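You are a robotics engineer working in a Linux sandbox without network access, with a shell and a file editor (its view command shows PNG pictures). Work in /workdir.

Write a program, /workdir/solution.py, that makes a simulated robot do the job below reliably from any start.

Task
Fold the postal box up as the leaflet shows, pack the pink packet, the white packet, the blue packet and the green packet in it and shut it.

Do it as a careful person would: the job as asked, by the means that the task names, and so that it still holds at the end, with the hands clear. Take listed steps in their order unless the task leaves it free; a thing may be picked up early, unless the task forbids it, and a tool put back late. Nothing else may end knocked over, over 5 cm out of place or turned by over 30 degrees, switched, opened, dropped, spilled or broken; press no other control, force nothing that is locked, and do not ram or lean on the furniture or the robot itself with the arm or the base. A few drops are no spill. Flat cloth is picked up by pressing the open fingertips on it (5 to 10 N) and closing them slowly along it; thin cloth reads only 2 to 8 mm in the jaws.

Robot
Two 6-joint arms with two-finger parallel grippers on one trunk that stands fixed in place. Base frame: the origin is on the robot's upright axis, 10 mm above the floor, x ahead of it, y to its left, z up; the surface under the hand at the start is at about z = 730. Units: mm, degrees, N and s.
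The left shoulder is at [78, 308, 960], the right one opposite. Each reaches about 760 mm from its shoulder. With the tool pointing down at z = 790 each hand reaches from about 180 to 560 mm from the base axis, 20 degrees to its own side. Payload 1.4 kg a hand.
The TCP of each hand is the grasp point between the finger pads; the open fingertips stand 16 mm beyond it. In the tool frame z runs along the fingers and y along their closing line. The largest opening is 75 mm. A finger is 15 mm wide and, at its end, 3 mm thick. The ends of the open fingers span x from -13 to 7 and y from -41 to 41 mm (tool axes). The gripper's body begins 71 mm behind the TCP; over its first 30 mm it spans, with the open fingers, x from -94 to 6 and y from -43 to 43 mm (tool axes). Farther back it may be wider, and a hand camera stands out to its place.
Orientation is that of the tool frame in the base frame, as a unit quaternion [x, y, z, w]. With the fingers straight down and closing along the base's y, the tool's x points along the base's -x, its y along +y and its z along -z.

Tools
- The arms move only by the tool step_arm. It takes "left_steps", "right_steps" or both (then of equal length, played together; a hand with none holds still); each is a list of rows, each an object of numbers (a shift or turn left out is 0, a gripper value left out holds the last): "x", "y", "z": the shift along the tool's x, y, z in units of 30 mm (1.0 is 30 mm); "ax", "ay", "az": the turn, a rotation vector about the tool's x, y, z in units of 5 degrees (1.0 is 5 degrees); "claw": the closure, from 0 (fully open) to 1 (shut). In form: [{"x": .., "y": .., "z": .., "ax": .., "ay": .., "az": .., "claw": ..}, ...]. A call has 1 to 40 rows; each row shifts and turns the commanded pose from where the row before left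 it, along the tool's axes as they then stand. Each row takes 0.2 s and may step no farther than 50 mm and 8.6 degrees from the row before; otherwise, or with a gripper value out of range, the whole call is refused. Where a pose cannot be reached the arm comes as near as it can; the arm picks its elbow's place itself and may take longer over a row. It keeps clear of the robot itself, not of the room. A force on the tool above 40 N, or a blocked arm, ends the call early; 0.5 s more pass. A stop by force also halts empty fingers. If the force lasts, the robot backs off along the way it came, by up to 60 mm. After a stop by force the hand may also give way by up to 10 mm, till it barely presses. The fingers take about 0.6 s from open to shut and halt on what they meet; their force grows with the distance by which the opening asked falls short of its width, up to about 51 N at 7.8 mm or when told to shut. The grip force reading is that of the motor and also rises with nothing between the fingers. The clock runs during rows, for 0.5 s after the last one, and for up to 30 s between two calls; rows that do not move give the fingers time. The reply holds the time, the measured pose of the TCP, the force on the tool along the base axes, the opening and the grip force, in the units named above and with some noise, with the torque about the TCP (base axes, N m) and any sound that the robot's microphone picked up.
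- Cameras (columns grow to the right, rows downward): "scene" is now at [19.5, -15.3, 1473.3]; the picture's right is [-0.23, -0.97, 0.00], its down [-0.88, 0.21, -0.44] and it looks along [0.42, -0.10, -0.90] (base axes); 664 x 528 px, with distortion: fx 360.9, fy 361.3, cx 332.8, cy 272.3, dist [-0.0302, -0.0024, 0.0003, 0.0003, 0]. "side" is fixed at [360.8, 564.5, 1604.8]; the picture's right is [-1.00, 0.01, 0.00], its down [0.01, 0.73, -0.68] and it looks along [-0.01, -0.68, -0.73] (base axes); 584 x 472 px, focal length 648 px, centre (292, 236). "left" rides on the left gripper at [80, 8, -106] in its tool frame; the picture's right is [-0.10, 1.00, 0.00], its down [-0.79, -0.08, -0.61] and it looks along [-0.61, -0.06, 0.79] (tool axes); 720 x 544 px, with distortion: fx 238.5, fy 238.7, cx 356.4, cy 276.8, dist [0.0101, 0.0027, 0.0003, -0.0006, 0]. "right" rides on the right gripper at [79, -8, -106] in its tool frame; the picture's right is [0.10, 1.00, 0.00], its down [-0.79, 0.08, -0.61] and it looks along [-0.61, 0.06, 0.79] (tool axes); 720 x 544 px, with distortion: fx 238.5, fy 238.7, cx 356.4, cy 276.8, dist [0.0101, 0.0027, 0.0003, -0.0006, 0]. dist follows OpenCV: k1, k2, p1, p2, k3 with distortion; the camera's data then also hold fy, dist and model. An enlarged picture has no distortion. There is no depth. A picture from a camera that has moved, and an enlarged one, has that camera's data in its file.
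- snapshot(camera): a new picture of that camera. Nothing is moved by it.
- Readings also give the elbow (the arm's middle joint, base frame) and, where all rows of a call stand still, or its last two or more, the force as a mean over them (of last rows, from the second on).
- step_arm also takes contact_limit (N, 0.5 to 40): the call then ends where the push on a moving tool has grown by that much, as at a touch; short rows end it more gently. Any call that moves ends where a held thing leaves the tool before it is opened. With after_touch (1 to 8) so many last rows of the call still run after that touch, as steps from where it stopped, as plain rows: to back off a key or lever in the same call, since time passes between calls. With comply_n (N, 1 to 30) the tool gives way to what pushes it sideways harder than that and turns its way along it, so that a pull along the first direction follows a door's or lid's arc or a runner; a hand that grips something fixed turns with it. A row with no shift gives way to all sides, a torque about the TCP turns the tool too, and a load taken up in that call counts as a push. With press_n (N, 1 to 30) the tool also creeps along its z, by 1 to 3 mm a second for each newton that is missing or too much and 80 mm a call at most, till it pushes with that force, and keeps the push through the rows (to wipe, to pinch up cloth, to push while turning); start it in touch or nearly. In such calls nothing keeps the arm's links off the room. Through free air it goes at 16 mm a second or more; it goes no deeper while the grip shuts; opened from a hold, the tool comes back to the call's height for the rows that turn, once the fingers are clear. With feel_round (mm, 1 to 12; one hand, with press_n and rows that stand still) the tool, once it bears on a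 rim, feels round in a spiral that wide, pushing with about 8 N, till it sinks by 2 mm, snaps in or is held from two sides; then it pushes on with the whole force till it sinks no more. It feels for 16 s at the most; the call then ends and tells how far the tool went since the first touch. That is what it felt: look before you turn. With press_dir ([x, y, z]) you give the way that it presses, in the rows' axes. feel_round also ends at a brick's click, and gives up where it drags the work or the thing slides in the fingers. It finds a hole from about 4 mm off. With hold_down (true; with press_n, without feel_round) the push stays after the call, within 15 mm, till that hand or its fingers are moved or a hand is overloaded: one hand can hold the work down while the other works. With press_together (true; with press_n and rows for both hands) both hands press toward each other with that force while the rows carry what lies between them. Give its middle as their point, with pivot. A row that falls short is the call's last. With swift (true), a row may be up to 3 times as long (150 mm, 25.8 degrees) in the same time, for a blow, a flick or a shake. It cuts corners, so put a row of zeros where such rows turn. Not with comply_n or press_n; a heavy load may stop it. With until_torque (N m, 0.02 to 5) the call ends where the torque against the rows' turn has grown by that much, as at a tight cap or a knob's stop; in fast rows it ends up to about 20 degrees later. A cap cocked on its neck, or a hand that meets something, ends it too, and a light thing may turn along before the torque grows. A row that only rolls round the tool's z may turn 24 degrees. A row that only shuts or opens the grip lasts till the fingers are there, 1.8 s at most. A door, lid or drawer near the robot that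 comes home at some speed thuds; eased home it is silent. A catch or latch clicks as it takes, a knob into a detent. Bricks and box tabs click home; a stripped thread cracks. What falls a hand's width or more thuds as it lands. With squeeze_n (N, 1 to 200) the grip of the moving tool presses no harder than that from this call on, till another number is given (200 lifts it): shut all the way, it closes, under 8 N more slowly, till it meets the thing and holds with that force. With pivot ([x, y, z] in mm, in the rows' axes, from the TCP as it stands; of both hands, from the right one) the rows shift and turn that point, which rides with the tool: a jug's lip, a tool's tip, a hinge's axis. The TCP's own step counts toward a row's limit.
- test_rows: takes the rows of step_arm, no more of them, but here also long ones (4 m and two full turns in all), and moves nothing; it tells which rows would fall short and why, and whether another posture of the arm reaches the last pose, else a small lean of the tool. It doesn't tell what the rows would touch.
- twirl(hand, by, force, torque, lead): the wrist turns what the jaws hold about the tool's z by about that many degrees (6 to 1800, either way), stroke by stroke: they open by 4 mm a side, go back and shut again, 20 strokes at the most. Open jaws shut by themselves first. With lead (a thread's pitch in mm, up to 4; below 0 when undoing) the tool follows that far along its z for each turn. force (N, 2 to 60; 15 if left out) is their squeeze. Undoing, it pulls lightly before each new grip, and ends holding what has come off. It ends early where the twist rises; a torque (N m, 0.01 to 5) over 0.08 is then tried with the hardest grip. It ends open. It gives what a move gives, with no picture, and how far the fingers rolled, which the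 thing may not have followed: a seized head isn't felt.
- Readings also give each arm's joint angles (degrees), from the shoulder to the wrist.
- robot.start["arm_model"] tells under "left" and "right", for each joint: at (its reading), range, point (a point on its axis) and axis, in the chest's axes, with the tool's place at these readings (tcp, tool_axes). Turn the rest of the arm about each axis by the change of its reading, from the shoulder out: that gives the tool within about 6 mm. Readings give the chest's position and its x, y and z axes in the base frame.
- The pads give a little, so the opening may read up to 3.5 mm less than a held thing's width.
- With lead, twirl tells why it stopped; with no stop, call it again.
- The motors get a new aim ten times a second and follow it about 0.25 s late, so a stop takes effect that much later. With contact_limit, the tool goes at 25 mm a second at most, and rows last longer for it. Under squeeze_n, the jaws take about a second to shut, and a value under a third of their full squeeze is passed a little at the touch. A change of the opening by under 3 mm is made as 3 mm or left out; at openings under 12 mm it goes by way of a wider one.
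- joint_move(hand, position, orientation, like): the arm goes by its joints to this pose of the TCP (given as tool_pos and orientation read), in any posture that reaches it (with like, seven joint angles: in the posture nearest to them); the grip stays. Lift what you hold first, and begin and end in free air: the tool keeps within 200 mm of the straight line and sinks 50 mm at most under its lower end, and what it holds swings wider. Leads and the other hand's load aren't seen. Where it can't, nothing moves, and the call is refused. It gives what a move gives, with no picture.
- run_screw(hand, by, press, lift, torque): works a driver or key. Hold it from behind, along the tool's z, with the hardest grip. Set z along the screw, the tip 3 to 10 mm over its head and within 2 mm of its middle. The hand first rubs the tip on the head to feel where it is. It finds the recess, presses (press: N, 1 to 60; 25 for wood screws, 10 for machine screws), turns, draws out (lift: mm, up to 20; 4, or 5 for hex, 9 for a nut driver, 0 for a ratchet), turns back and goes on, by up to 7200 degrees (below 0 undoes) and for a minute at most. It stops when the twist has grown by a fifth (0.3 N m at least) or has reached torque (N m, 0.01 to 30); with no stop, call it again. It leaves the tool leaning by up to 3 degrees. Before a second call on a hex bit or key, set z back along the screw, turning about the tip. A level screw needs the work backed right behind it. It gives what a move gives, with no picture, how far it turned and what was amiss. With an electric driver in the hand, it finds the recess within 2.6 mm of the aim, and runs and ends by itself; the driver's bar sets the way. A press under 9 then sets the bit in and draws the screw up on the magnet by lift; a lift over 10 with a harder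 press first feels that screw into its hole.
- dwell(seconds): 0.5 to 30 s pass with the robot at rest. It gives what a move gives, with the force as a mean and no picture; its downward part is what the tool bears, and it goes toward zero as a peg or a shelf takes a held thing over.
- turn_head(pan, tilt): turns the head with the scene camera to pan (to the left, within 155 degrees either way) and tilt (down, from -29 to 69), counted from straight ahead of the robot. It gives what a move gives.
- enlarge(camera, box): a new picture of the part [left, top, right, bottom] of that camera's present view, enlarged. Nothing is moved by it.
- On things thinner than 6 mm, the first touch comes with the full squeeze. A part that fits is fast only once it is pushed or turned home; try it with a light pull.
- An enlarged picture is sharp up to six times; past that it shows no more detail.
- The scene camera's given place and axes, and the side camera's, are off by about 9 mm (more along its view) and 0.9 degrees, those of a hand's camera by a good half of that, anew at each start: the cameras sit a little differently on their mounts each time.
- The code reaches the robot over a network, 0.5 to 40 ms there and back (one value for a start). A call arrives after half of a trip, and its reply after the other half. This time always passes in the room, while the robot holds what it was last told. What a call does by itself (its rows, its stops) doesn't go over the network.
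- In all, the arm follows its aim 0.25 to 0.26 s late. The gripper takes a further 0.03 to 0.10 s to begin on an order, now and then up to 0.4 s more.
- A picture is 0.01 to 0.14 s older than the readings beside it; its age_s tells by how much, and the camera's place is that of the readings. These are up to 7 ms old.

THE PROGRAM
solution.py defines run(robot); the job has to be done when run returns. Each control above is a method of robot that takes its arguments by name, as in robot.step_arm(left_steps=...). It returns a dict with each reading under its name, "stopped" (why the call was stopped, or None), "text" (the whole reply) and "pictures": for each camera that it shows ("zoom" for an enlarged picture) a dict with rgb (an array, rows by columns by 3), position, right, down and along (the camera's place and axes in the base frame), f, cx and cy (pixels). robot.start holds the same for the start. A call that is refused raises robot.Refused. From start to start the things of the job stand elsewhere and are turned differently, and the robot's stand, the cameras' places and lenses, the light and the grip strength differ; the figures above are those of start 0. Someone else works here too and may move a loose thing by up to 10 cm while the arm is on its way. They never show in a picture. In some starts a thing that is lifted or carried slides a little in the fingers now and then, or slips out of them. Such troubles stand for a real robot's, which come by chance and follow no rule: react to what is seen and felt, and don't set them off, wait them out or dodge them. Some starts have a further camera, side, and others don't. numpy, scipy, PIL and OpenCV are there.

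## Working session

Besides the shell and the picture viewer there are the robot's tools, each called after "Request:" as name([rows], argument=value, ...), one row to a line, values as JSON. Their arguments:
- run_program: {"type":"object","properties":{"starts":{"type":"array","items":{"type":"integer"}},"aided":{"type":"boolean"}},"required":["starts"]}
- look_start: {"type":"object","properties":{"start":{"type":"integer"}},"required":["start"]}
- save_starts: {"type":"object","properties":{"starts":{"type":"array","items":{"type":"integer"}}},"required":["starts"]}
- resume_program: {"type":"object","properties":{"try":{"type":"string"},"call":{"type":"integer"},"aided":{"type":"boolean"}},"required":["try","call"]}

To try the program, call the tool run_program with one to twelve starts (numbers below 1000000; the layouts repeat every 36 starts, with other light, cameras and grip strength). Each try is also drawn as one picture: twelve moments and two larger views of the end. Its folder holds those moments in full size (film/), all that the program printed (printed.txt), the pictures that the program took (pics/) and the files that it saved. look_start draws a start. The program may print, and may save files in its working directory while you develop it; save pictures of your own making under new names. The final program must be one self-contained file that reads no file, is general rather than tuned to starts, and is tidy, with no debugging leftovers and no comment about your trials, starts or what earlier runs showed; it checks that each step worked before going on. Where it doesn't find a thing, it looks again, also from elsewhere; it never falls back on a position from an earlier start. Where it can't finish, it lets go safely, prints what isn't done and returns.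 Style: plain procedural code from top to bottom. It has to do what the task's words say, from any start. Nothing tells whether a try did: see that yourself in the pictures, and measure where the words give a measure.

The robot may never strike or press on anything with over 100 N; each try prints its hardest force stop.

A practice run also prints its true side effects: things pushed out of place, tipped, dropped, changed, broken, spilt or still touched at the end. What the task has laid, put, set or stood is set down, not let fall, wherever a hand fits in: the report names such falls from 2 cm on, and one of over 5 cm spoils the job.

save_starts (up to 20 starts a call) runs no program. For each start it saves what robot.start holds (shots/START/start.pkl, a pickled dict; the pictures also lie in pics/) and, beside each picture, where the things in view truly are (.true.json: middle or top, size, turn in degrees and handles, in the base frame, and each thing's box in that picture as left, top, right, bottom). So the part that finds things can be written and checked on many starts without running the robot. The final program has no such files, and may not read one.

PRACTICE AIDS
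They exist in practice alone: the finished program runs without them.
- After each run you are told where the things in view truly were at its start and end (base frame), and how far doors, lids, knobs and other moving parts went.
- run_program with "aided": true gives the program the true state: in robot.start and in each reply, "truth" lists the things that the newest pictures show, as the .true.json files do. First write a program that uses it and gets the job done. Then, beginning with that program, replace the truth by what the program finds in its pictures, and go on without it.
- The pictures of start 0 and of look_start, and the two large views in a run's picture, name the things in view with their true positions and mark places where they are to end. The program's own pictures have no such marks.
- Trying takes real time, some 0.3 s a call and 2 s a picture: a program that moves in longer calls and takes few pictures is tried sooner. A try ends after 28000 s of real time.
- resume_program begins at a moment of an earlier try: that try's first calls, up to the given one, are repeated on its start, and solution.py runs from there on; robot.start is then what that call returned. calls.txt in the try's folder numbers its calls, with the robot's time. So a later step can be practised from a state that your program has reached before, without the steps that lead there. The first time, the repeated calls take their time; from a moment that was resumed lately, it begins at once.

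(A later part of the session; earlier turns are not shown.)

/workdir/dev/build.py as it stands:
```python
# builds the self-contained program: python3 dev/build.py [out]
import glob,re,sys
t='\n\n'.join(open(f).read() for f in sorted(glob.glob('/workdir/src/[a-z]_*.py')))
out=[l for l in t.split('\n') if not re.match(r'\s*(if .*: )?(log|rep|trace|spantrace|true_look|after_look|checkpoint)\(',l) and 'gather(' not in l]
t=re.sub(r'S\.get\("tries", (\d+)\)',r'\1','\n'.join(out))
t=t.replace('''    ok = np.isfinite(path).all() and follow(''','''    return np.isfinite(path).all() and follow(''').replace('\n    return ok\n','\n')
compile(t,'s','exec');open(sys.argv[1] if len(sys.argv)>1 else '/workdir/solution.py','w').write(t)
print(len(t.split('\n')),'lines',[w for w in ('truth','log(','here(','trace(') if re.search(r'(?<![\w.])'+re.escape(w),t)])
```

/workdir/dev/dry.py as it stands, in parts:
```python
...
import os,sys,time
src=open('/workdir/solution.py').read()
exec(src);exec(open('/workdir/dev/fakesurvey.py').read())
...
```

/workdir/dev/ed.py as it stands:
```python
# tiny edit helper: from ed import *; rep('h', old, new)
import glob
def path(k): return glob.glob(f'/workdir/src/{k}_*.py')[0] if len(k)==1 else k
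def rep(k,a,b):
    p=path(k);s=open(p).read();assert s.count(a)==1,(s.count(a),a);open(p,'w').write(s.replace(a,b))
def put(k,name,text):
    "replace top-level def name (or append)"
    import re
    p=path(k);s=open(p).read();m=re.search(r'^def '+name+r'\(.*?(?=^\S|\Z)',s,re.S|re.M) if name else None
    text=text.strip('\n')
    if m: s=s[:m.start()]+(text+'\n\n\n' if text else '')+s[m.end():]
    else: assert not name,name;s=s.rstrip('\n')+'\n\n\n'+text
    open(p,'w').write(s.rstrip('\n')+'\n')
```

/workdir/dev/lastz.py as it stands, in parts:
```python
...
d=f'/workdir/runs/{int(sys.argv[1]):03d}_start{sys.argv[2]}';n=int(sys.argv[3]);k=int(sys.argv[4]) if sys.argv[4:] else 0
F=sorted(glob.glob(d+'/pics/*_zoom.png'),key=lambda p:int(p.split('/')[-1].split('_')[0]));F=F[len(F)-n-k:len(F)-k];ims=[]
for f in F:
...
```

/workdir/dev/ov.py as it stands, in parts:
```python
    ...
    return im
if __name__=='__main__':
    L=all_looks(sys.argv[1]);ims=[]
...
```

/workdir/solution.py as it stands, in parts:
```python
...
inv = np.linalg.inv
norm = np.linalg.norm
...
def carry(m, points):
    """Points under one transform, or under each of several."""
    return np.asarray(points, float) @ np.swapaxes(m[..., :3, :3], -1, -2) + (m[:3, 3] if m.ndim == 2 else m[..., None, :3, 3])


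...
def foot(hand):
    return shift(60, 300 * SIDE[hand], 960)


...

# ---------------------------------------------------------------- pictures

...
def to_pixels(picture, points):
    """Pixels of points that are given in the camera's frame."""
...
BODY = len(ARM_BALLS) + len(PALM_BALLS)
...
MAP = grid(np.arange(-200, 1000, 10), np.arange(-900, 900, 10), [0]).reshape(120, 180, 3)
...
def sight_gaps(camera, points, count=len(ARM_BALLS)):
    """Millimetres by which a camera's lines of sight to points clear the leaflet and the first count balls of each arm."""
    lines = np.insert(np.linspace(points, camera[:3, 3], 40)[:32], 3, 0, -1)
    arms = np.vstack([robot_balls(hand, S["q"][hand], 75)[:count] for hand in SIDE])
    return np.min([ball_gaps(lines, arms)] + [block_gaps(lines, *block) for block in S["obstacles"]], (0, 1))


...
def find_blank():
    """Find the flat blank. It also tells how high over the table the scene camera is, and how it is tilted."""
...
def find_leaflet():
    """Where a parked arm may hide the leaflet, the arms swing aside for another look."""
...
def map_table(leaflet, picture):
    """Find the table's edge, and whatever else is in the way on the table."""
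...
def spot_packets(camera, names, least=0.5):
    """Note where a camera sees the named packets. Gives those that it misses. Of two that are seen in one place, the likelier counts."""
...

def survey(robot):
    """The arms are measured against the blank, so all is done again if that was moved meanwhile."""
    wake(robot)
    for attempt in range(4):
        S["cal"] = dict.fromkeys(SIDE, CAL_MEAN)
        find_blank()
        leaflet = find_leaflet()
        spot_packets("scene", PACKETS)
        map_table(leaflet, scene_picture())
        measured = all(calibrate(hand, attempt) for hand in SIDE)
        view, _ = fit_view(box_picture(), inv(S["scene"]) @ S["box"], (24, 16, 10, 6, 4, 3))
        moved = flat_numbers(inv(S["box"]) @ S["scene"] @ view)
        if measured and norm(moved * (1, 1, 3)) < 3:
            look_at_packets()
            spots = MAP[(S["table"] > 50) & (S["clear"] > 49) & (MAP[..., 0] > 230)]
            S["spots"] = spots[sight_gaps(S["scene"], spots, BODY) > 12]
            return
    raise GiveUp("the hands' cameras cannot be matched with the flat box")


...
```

View /tmp/c.png

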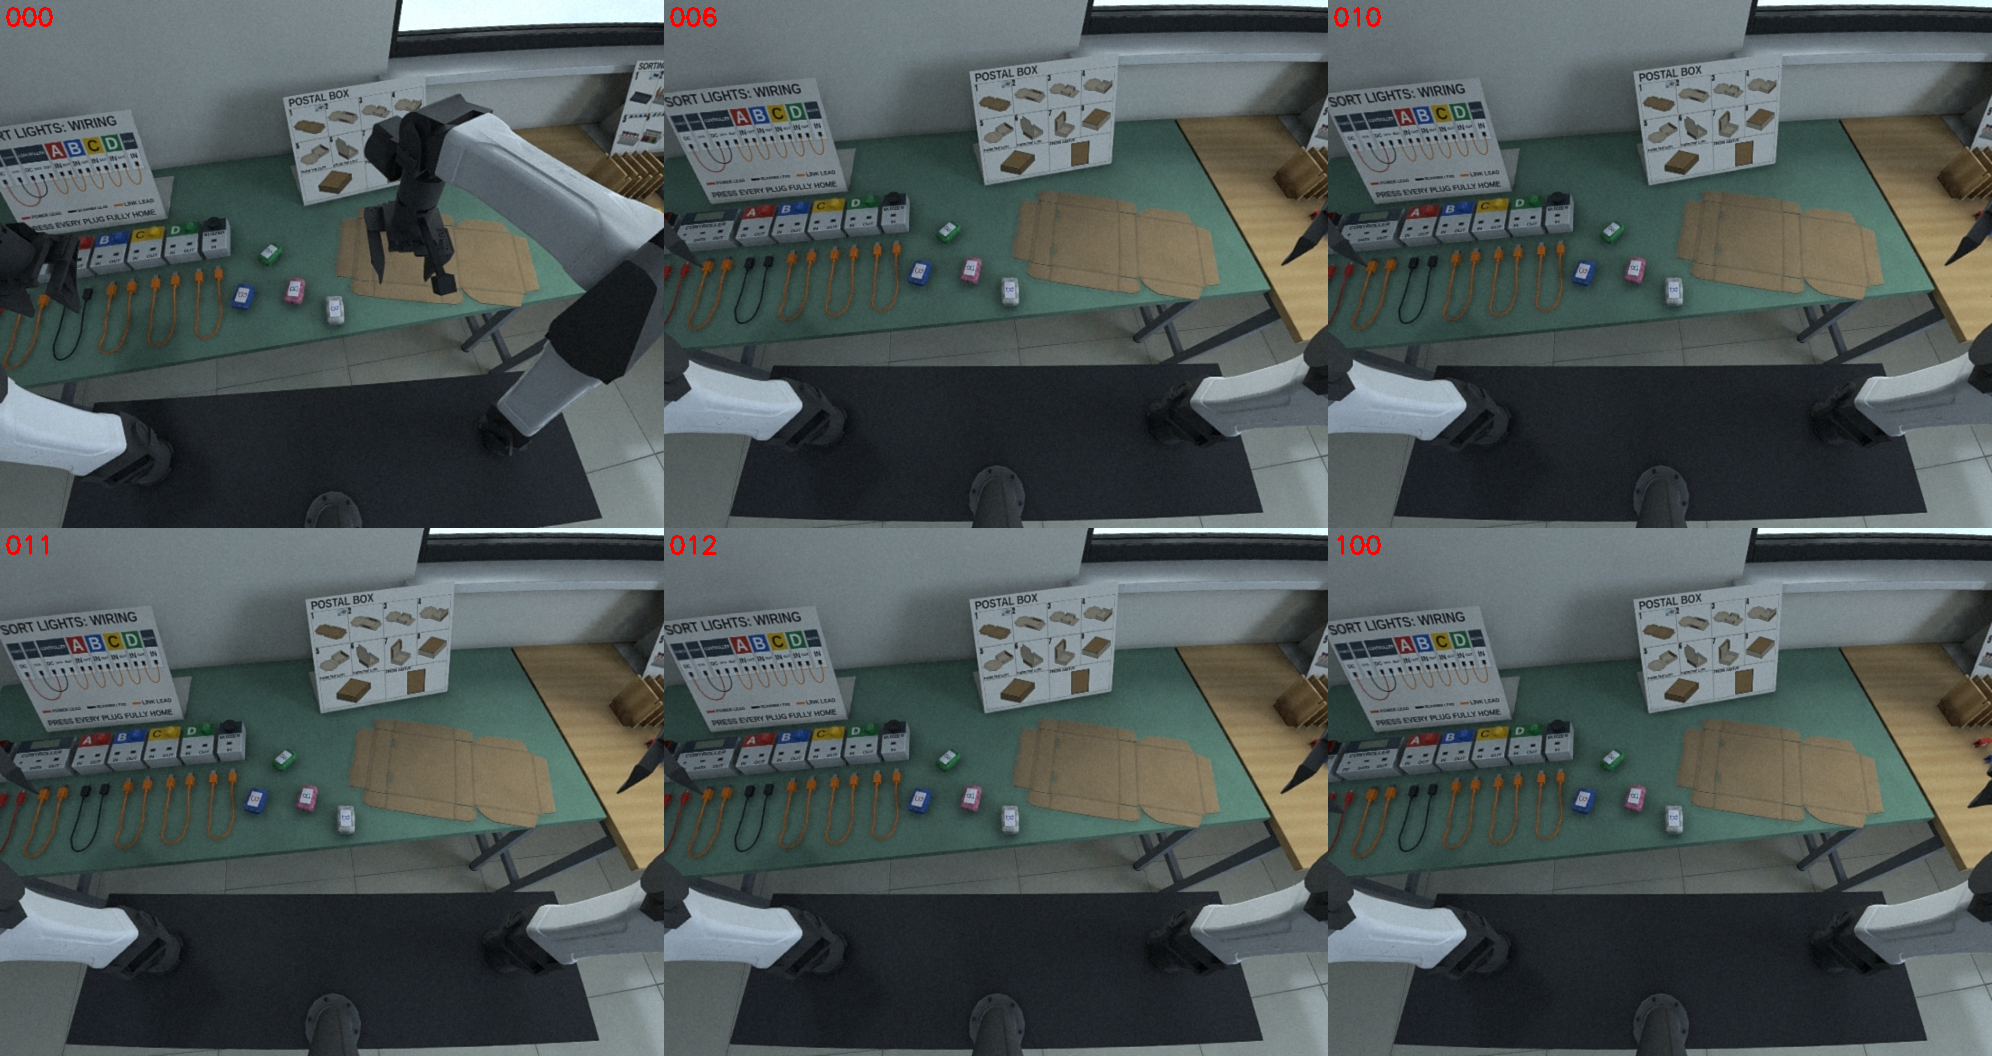

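```bash
cd /workdir/dev && sed -n 928,946p ../solution.py; cat > t_map.py <<'E'
import json,numpy as np,cv2,sys,glob,pickle,importlib.util,os
def load(f='/workdir/solution.py'):
    sp=importlib.util.spec_from_file_location('sol',f);m=importlib.util.module_from_spec(sp);sp.loader.exec_module(m);return m
def pic(f):
    c=json.load(open(f[:-4]+'.json'));c={k:np.array(v) if isinstance(v,list) else v for k,v in c.items()};c['rgb']=cv2.imread(f)[...,::-1].copy();return c
def num(f): return int(f.split('/')[-1].split('_')[0])
def replay(m,d):
    S=m.S;Z=sorted(glob.glob(d+'/pics/*_zoom.png'),key=num);P=sorted(glob.glob(d+'/pics/*_scene.png'),key=num)
    sc=[]
    for f in P[:6]:
        c=pic(f) if os.path.exists(f[:-4]+'.json') else {'rgb':cv2.imread(f)[...,::-1].copy()}
        sc.append({**(sc[-1] if sc else {}),**c})
    p=sc[4]
    class R:
        def turn_head(s,**k): pass
        def snapshot(s,camera): return {'pictures':{'scene':p}}
    S.update(robot=R(),table_z=740,folds=dict.fromkeys(m.CREASES,0.),packets={},q=dict.fromkeys(m.SIDE,m.PARKED),want=dict.fromkeys(m.SIDE,m.PARKED),cal=dict.fromkeys(m.SIDE,m.CAL_MEAN),locked={},width=dict.fromkeys(m.SIDE,75),shunned=[])
    m.box_picture=lambda:pic(Z[0]);m.follow=m.park=lambda *a,**k:0
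    m.find_blank();l=m.find_leaflet();m.spot_packets('scene',m.PACKETS);m.map_table(l,p)
    spots=m.MAP[(S["table"]>50)&(S["clear"]>49)&(m.MAP[...,0]>230)];S['spots']=spots[m.sight_gaps(S['scene'],spots,m.BODY)>12]
    return p
if __name__=='__main__':
    m=load();S=m.S;d=sys.argv[1];p=replay(m,d)
    pickle.dump(({k:v for k,v in S.items() if k!='robot'},p),open('/tmp/map_'+d.split('start')[-1]+'.pkl','wb'))
    im=cv2.resize(p['rgb'][...,::-1],None,fx=2,fy=2)
    for pts,col in((m.MAP[S['clear']==0],(0,0,255)),(S['spots'],(0,255,255))):
        for u,v in m.to_pixels(p,m.carry(np.linalg.inv(S['scene']),pts)): cv2.circle(im,(int(2*u),int(2*v)),2,col,-1)
    cv2.imwrite('/tmp/map_'+d.split('start')[-1]+'.png',im[150:800]);print(d,len(S['spots']),S['spots'][S['spots'][:,1]>300][:,:2].tolist()[:30])
E
export OMP_NUM_THREADS=1; time timeout 60 python3 t_map.py /workdir/runs/154_start453; nproc
```

```text
def wake(robot):
    """Take the first readings and swing both arms up and out of the scene camera's view."""
    start = robot.start
    S.clear()
    S.update(robot=robot, pictures=start["pictures"], q={}, width={}, unsure=set(), shunned=[], doubts=0,
             folds=dict.fromkeys(CREASES, 0.0), seen={}, locked={}, packets={}, obstacles=[],
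             table_z=735.0, cal=dict.fromkeys(SIDE, CAL_MEAN), aim={hand: read_tcp(start, hand) for hand in SIDE})
    S["mount"] = {hand: inv(S["aim"][hand]) @ stated_pose(start["pictures"][hand]) for hand in SIDE}
    take_readings(start)
    S["want"] = dict(S["q"])
    for hand in SIDE:
        raised = np.r_[S["q"][hand][0], PARKED[1:]]
        follow(hand, np.vstack([joint_line(S["q"][hand], raised, 4)[1:], joint_line(raised, PARKED, 4)[1:]]))
    robot.turn_head(pan=0, tilt=62)


# The robot's shoulder plate hides the table from the scene camera up to about this x.
HIDDEN_UP_TO = 200

/workdir/runs/154_start453 4179 [[260.0, 650.0], [260.0, 660.0], [260.0, 670.0], [260.0, 680.0], [270.0, 660.0], [270.0, 670.0], [270.0, 680.0], [270.0, 690.0], [280.0, 690.0], [280.0, 700.0], [290.0, 700.0], [290.0, 710.0], [300.0, 710.0], [300.0, 720.0], [300.0, 730.0], [310.0, 710.0], [310.0, 720.0], [310.0, 730.0], [310.0, 740.0], [320.0, 750.0], [320.0, 760.0], [330.0, 760.0], [330.0, 770.0], [340.0, 770.0], [340.0, 780.0], [350.0, 780.0], [360.0, 780.0], [370.0, 780.0], [380.0, 780.0], [390.0, 780.0]]
1
real	0m2.472s
user	0m1.893s
sys	0m0.481s
```

View /tmp/map_453.png

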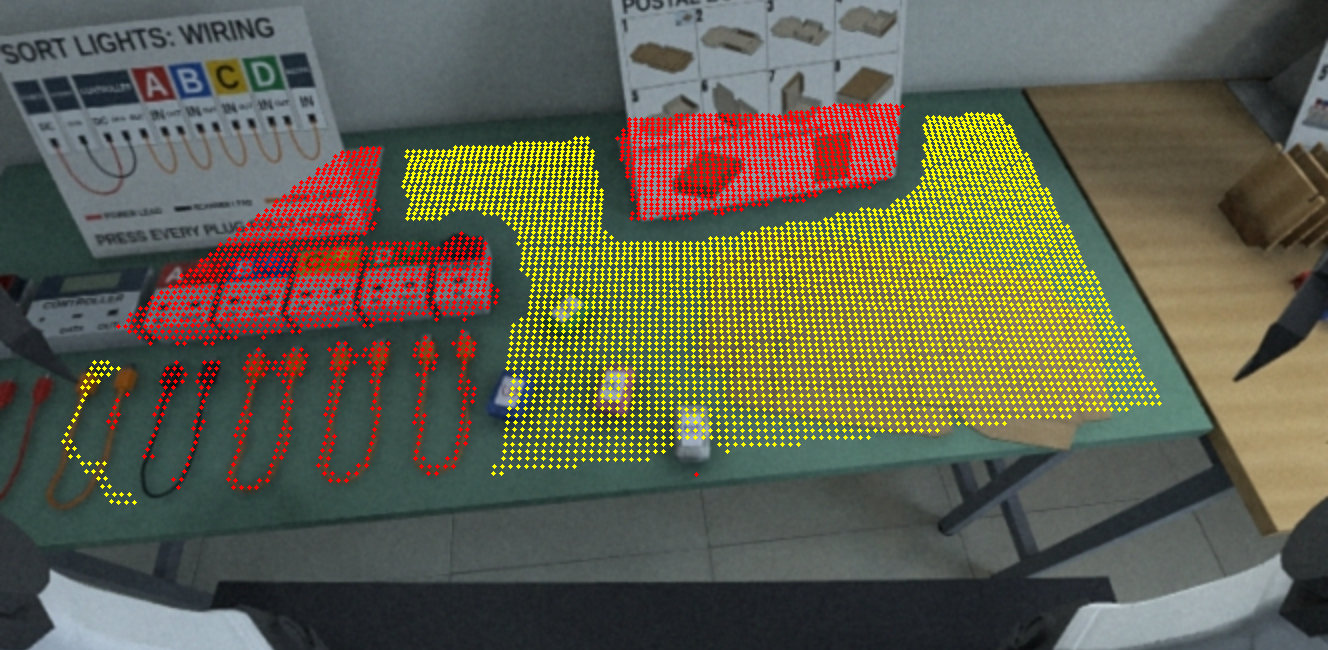

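```bash
cd /workdir/dev && cat > e_.py <<'E'
from ed import *
rep('k','''            spots = MAP[(S["table"] > 50) & (S["clear"] > 49) & (MAP[..., 0] > 230)]
            S["spots"] = spots[sight_gaps(S["scene"], spots, BODY) > 12]
''','''            S["spots"] = list_spots()
''')
rep('k','''def survey(robot):
''','''def list_spots():
    """Where packets may be set aside: in the scene camera's sight, and only on the table's largest bare stretch,
    since the way to any other leads across things."""
    parts, _ = ndimage.label((S["table"] > 50) & (S["clear"] > 49))
    spots = MAP[(parts == np.bincount(parts[parts > 0], minlength=1).argmax()) & (parts > 0) & (MAP[..., 0] > 230)]
    return spots[sight_gaps(S["scene"], spots, BODY) > 12]


def survey(robot):
''')
E
python3 e_.py && cd .. && python3 dev/build.py && diff dev/final_153.py solution.py; cp solution.py dev/final_155.py; cp dev/final_153.py solution.py; cd dev; cat > t_map2.py <<'E'
from t_map import *
m=load('/workdir/dev/final_155.py');S=m.S
for d in sorted(glob.glob('/workdir/runs/154_*'))+sorted(glob.glob('/workdir/runs/152_*'))+sorted(glob.glob('/workdir/runs/145_*'))+sorted(glob.glob('/workdir/runs/144_*')):
    try:
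        S.clear();replay(m,d)
    except Exception as e: print(d[-12:],'ERR',repr(e));continue
    a={tuple(x) for x in S['spots'][:,:2]};b={tuple(x) for x in m.list_spots()[:,:2]};g=np.array(sorted(a-b)).reshape(-1,2)
    r=g[np.min([np.linalg.norm(g-m.foot(h)[:2,3],axis=1) for h in m.SIDE],0)<675]
    print(d[-12:],len(a),len(b),'lost in reach',len(r),(r.min(0),r.max(0)) if len(r) else '',flush=True)
E
timeout 150 python3 t_map2.py
```

```text
2366 lines []
2100a2101,2108
> def list_spots():
>     """Where packets may be set aside: in the scene camera's sight, and only on the table's largest bare stretch,
>     since the way to any other leads across things."""
>     parts, _ = ndimage.label((S["table"] > 50) & (S["clear"] > 49))
>     spots = MAP[(parts == np.bincount(parts[parts > 0], minlength=1).argmax()) & (parts > 0) & (MAP[..., 0] > 230)]
>     return spots[sight_gaps(S["scene"], spots, BODY) > 12]
> 
> 
2115,2116c2123
<             spots = MAP[(S["table"] > 50) & (S["clear"] > 49) & (MAP[..., 0] > 230)]
<             S["spots"] = spots[sight_gaps(S["scene"], spots, BODY) > 12]
---
>             S["spots"] = list_spots()
154_start438 3335 3335 lost in reach 0 
154_start444 3313 3313 lost in reach 0 
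154_start445 2659 2659 lost in reach 0 
154_start446 3206 3206 lost in reach 0 
154_start447 3334 3334 lost in reach 0 
154_start448 2928 2928 lost in reach 0 
154_start449 3067 3067 lost in reach 0 
154_start450 3322 3322 lost in reach 0 
154_start451 2898 2896 lost in reach 0 
154_start452 3384 3384 lost in reach 0 
154_start453 4179 4130 lost in reach 49 (array([260., 650.]), array([460., 790.]))
154_start454 2853 2853 lost in reach 0 
152_start432 2845 2845 lost in reach 0 
152_start433 3949 3948 lost in reach 1 (array([450., 770.]), array([450., 770.]))
152_start434 3155 3152 lost in reach 0 
152_start435 2652 2615 lost in reach 37 (array([ 250., -720.]), array([ 320., -590.]))
152_start436 2670 2670 lost in reach 0 
152_start437 3182 3181 lost in reach 1 (array([ 430., -700.]), array([ 430., -700.]))
152_start438 3338 3338 lost in reach 0 
152_start439 2764 2762 lost in reach 0 
152_start440 2551 2551 lost in reach 0 
152_start441 3267 3267 lost in reach 0 
152_start442 3613 3613 lost in reach 0 
152_start443 3137 3137 lost in reach 0 
145_start420 1791 1791 lost in reach 0 
145_start421 3391 3391 lost in reach 0 
145_start422 3066 3064 lost in reach 2 (array([ 380., -620.]), array([ 390., -610.]))
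145_start423 2758 2758 lost in reach 0 
145_start424 3562 3521 lost in reach 19 (array([450., 760.]), array([480., 830.]))
145_start425 2733 2733 lost in reach 0 
145_start426 2970 2970 lost in reach 0 
145_start427 3270 3269 lost in reach 1 (array([ 320., -560.]), array([ 320., -560.]))
145_start428 4053 4053 lost in reach 0 
145_start429 2482 2482 lost in reach 0 
145_start430 4109 4064 lost in reach 45 (array([320., 730.]), array([460., 810.]))
145_start431 3337 3337 lost in reach 0 
144_start408 3274 3271 lost in reach 3 (array([ 420., -600.]), array([ 440., -580.]))
144_start409 2626 2626 lost in reach 0 
144_start410 3161 3161 lost in reach 0 
144_start411 3307 3307 lost in reach 0 
144_start412 2919 2919 lost in reach 0 
144_start413 3039 3039 lost in reach 0 
144_start414 3304 3304 lost in reach 0 
144_start415 2910 2909 lost in reach 0 
144_start416 3325 3325 lost in reach 0 
144_start417 4172 4171 lost in reach 1 (array([280., 690.]), array([280., 690.]))
144_start418 2737 2737 lost in reach 0 
144_start419 2899 2899 lost in reach 0 
```

```bash
cd /workdir && cp dev/final_155.py solution.py && cat >> solution.py <<'E'


import time as _t
class _Done(Exception): pass
_run, _carry, _look, _steps, _T0 = run, carry_packet, look, list_steps, _t.time()
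def list_steps(): return _steps()[:2]
def carry_packet(move):
    print("aside", move["name"], move["hand"], S["packets"][move["name"]][:2, 3].round(), "->", (S["box"] @ move["goal"])[:2, 3].round(), round(_t.time() - _T0))
    _carry(move)
def look(*a, **k):
    if _t.time() - _T0 > 1260: raise _Done
    _look(*a, **k)
def run(robot):
    pics = robot.start.setdefault("pictures", {})
    for c in ("scene", "left", "right"):
        if c not in pics: pics[c] = robot.snapshot(camera=c)["pictures"][c]
    try: _run(robot)
    except _Done: print("time guard")
    print("partial test only; spots", len(S["spots"]), "max y", S["spots"][:, 1].max())
E
python3 -c "import solution"; rm -rf __pycache__
```

```text
(no output)
```

Request:
resume_program(try="154_start453", call=1)

```text
start 453: the program ran to its end; ended at 1006 s after 503 calls; force stops 0; side effects: none; picture: runs/155_start453/film.png
truly, at the start (base frame, mm): postal box middle [535.0, -253.0, 746.0], turned 170.0 degrees; packet middle [427.0, 64.0, 757.0], turned -11.0 degrees; postal box inside top [535.0, -254.0, 747.0], turned 170.0 degrees; packet middle [367.0, -35.0, 754.0], turned -180.0 degrees; packet middle [420.0, 196.0, 755.0], turned 166.0 degrees; packet middle [547.0, 131.0, 758.0], turned 139.0 degrees; link lead middle [380.0, 399.0, 748.0]; postal box right front ear middle [428.0, -114.0, 746.0], turned to -0.0 degrees (shut 90.0, open 0.0); postal box right side middle [407.0, -229.0, 746.0], turned to 0.0 degrees (shut 90.0, open 0.0); link lead middle [391.0, 285.0, 748.0]; link plug middle [481.0, 435.0, 751.0], turned -84.0 degrees; link plug middle [486.0, 384.0, 751.0], turned -84.0 degrees; postal box right back ear middle [386.0, -343.0, 746.0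], turned to 0.0 degrees (shut 90.0, open 0.0); link plug middle [493.0, 321.0, 751.0], turned -84.0 degrees; postal box front wall middle [556.0, -139.0, 746.0], turned to -0.0 degrees (shut 90.0, open 0.0); postal box wall top middle [561.0, -112.0, 746.0], turned to -0.0 degrees (shut 90.0, open 0.0)
truly, at the end (base frame, mm): postal box middle [425.0, -114.0, 746.0], turned -169.0 degrees; packet middle [458.0, -578.0, 757.0], turned -36.0 degrees; postal box inside top [425.0, -115.0, 747.0], turned -169.0 degrees; packet middle [569.0, -510.0, 754.0], turned 165.0 degrees; packet middle [420.0, 196.0, 755.0], turned 166.0 degrees; packet middle [547.0, 131.0, 758.0], turned 139.0 degrees; link lead middle [380.0, 399.0, 748.0]; postal box right lid wing middle [350.0, -362.0, 746.0], turned to 0.1 degrees (shut 90.0, open 0.0); postal box right back ear middle [339.0, -248.0, 770.0], turned to -0.2 degrees (shut 90.0, open 0.0); link plug middle [481.0, 435.0, 751.0], turned -84.0 degrees; postal box lid flap middle [488.0, -440.0, 746.0], turned to 0.0 degrees (shut 90.0, open 0.0); link lead middle [391.0, 285.0, 748.0]; link plug middle [486.0, 384.0, 751.0], turned -84.0 degrees; postal box lid middle [468.0, -336.0, 746.0], turned to 0.0 degrees (shut 90.0, open 0.0); link plug middle [493.0, 321.0, 751.0], turned -84.0 degrees
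truly, parts that move: postal box right front ear turns from 90 (shut) to 0 (open) degrees: -0 at the start, -7.5 to -0 on the way, -0.2 at the end; postal box right side turns from 90 (shut) to 0 (open) degrees: 0 at the start, 0 to 138.1 on the way, 82 at the end; postal box right back ear turns from 90 (shut) to 0 (open) degrees: 0 at the start, -7.5 to 0 on the way, -0.2 at the end; postal box front wall turns from 90 (shut) to 0 (open) degrees: -0 at the start, -0 to 0.1 on the way, 0.1 at the end; postal box wall top turns from 90 (shut) to 0 (open) degrees: -0 at the start, -0.1 to -0 on the way, -0 at the end; postal box inner wall turns from 90 (shut) to 0 (open) degrees: 0 at the start, 0 to 0 on the way, -0 at the end; postal box right lid wing turns from 90 (shut) to 0 (open) degrees: 0 at the start, 0 to 0.1 on the way, 0.1 at the end; postal box lid flap turns from 90 (shut) to 0 (open) degrees: 0 at the start, 0 to 0 on the way, 0 at the end
aside white right [354. -34.] -> [ 560. -510.] 763
aside pink right [413.  65.] -> [ 450. -580.] 798
The box is folded, packed and shut.
partial test only; spots 4151 max y 430.0
```

```bash
cd /workdir && cp dev/final_153.py solution.py
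```

```text
(no output)
```

```bash
cd /workdir && cp dev/final_155.py solution.py && python3 -c "import solution; print(len(solution.list_steps()), 'steps')" && rm -rf __pycache__ && diff dev/final_153.py solution.py; head -c $(stat -c %s solution.py) runs/155_start453/solution.py | cmp - solution.py && echo "same code as the partial run"; grep -n "print(\|open(\|truth\|pickle\|^import\|^from" solution.py; tail -12 solution.py
```

```text
10 steps
2100a2101,2108
> def list_spots():
>     """Where packets may be set aside: in the scene camera's sight, and only on the table's largest bare stretch,
>     since the way to any other leads across things."""
>     parts, _ = ndimage.label((S["table"] > 50) & (S["clear"] > 49))
>     spots = MAP[(parts == np.bincount(parts[parts > 0], minlength=1).argmax()) & (parts > 0) & (MAP[..., 0] > 230)]
>     return spots[sight_gaps(S["scene"], spots, BODY) > 12]
> 
> 
2115,2116c2123
<             spots = MAP[(S["table"] > 50) & (S["clear"] > 49) & (MAP[..., 0] > 230)]
<             S["spots"] = spots[sight_gaps(S["scene"], spots, BODY) > 12]
---
>             S["spots"] = list_spots()
same code as the partial run
1:import re
2:from contextlib import suppress
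3:from functools import cache, partial
4:from itertools import cycle, product
6:import cv2
7:import numpy as np
8:from scipy import ndimage
9:from scipy.optimize import differential_evolution, least_squares
10:from scipy.spatial.distance import cdist
11:from scipy.spatial.transform import Rotation
2331:            print(f"The {hand} arm stays where it is: {trouble}")
2362:        print("The box is folded, packed and shut.")
2365:        print(f"Stopped because {trouble}. Not done: " + ", ".join(words for words, _ in steps) + ".")

def run(robot):
    steps = list_steps()
    try:
        survey(robot)
        while steps:
            persevere(steps[0][1])
            del steps[0]
        print("The box is folded, packed and shut.")
    except (GiveUp, robot.Refused) as trouble:
        let_go()
        print(f"Stopped because {trouble}. Not done: " + ", ".join(words for words, _ in steps) + ".")
```

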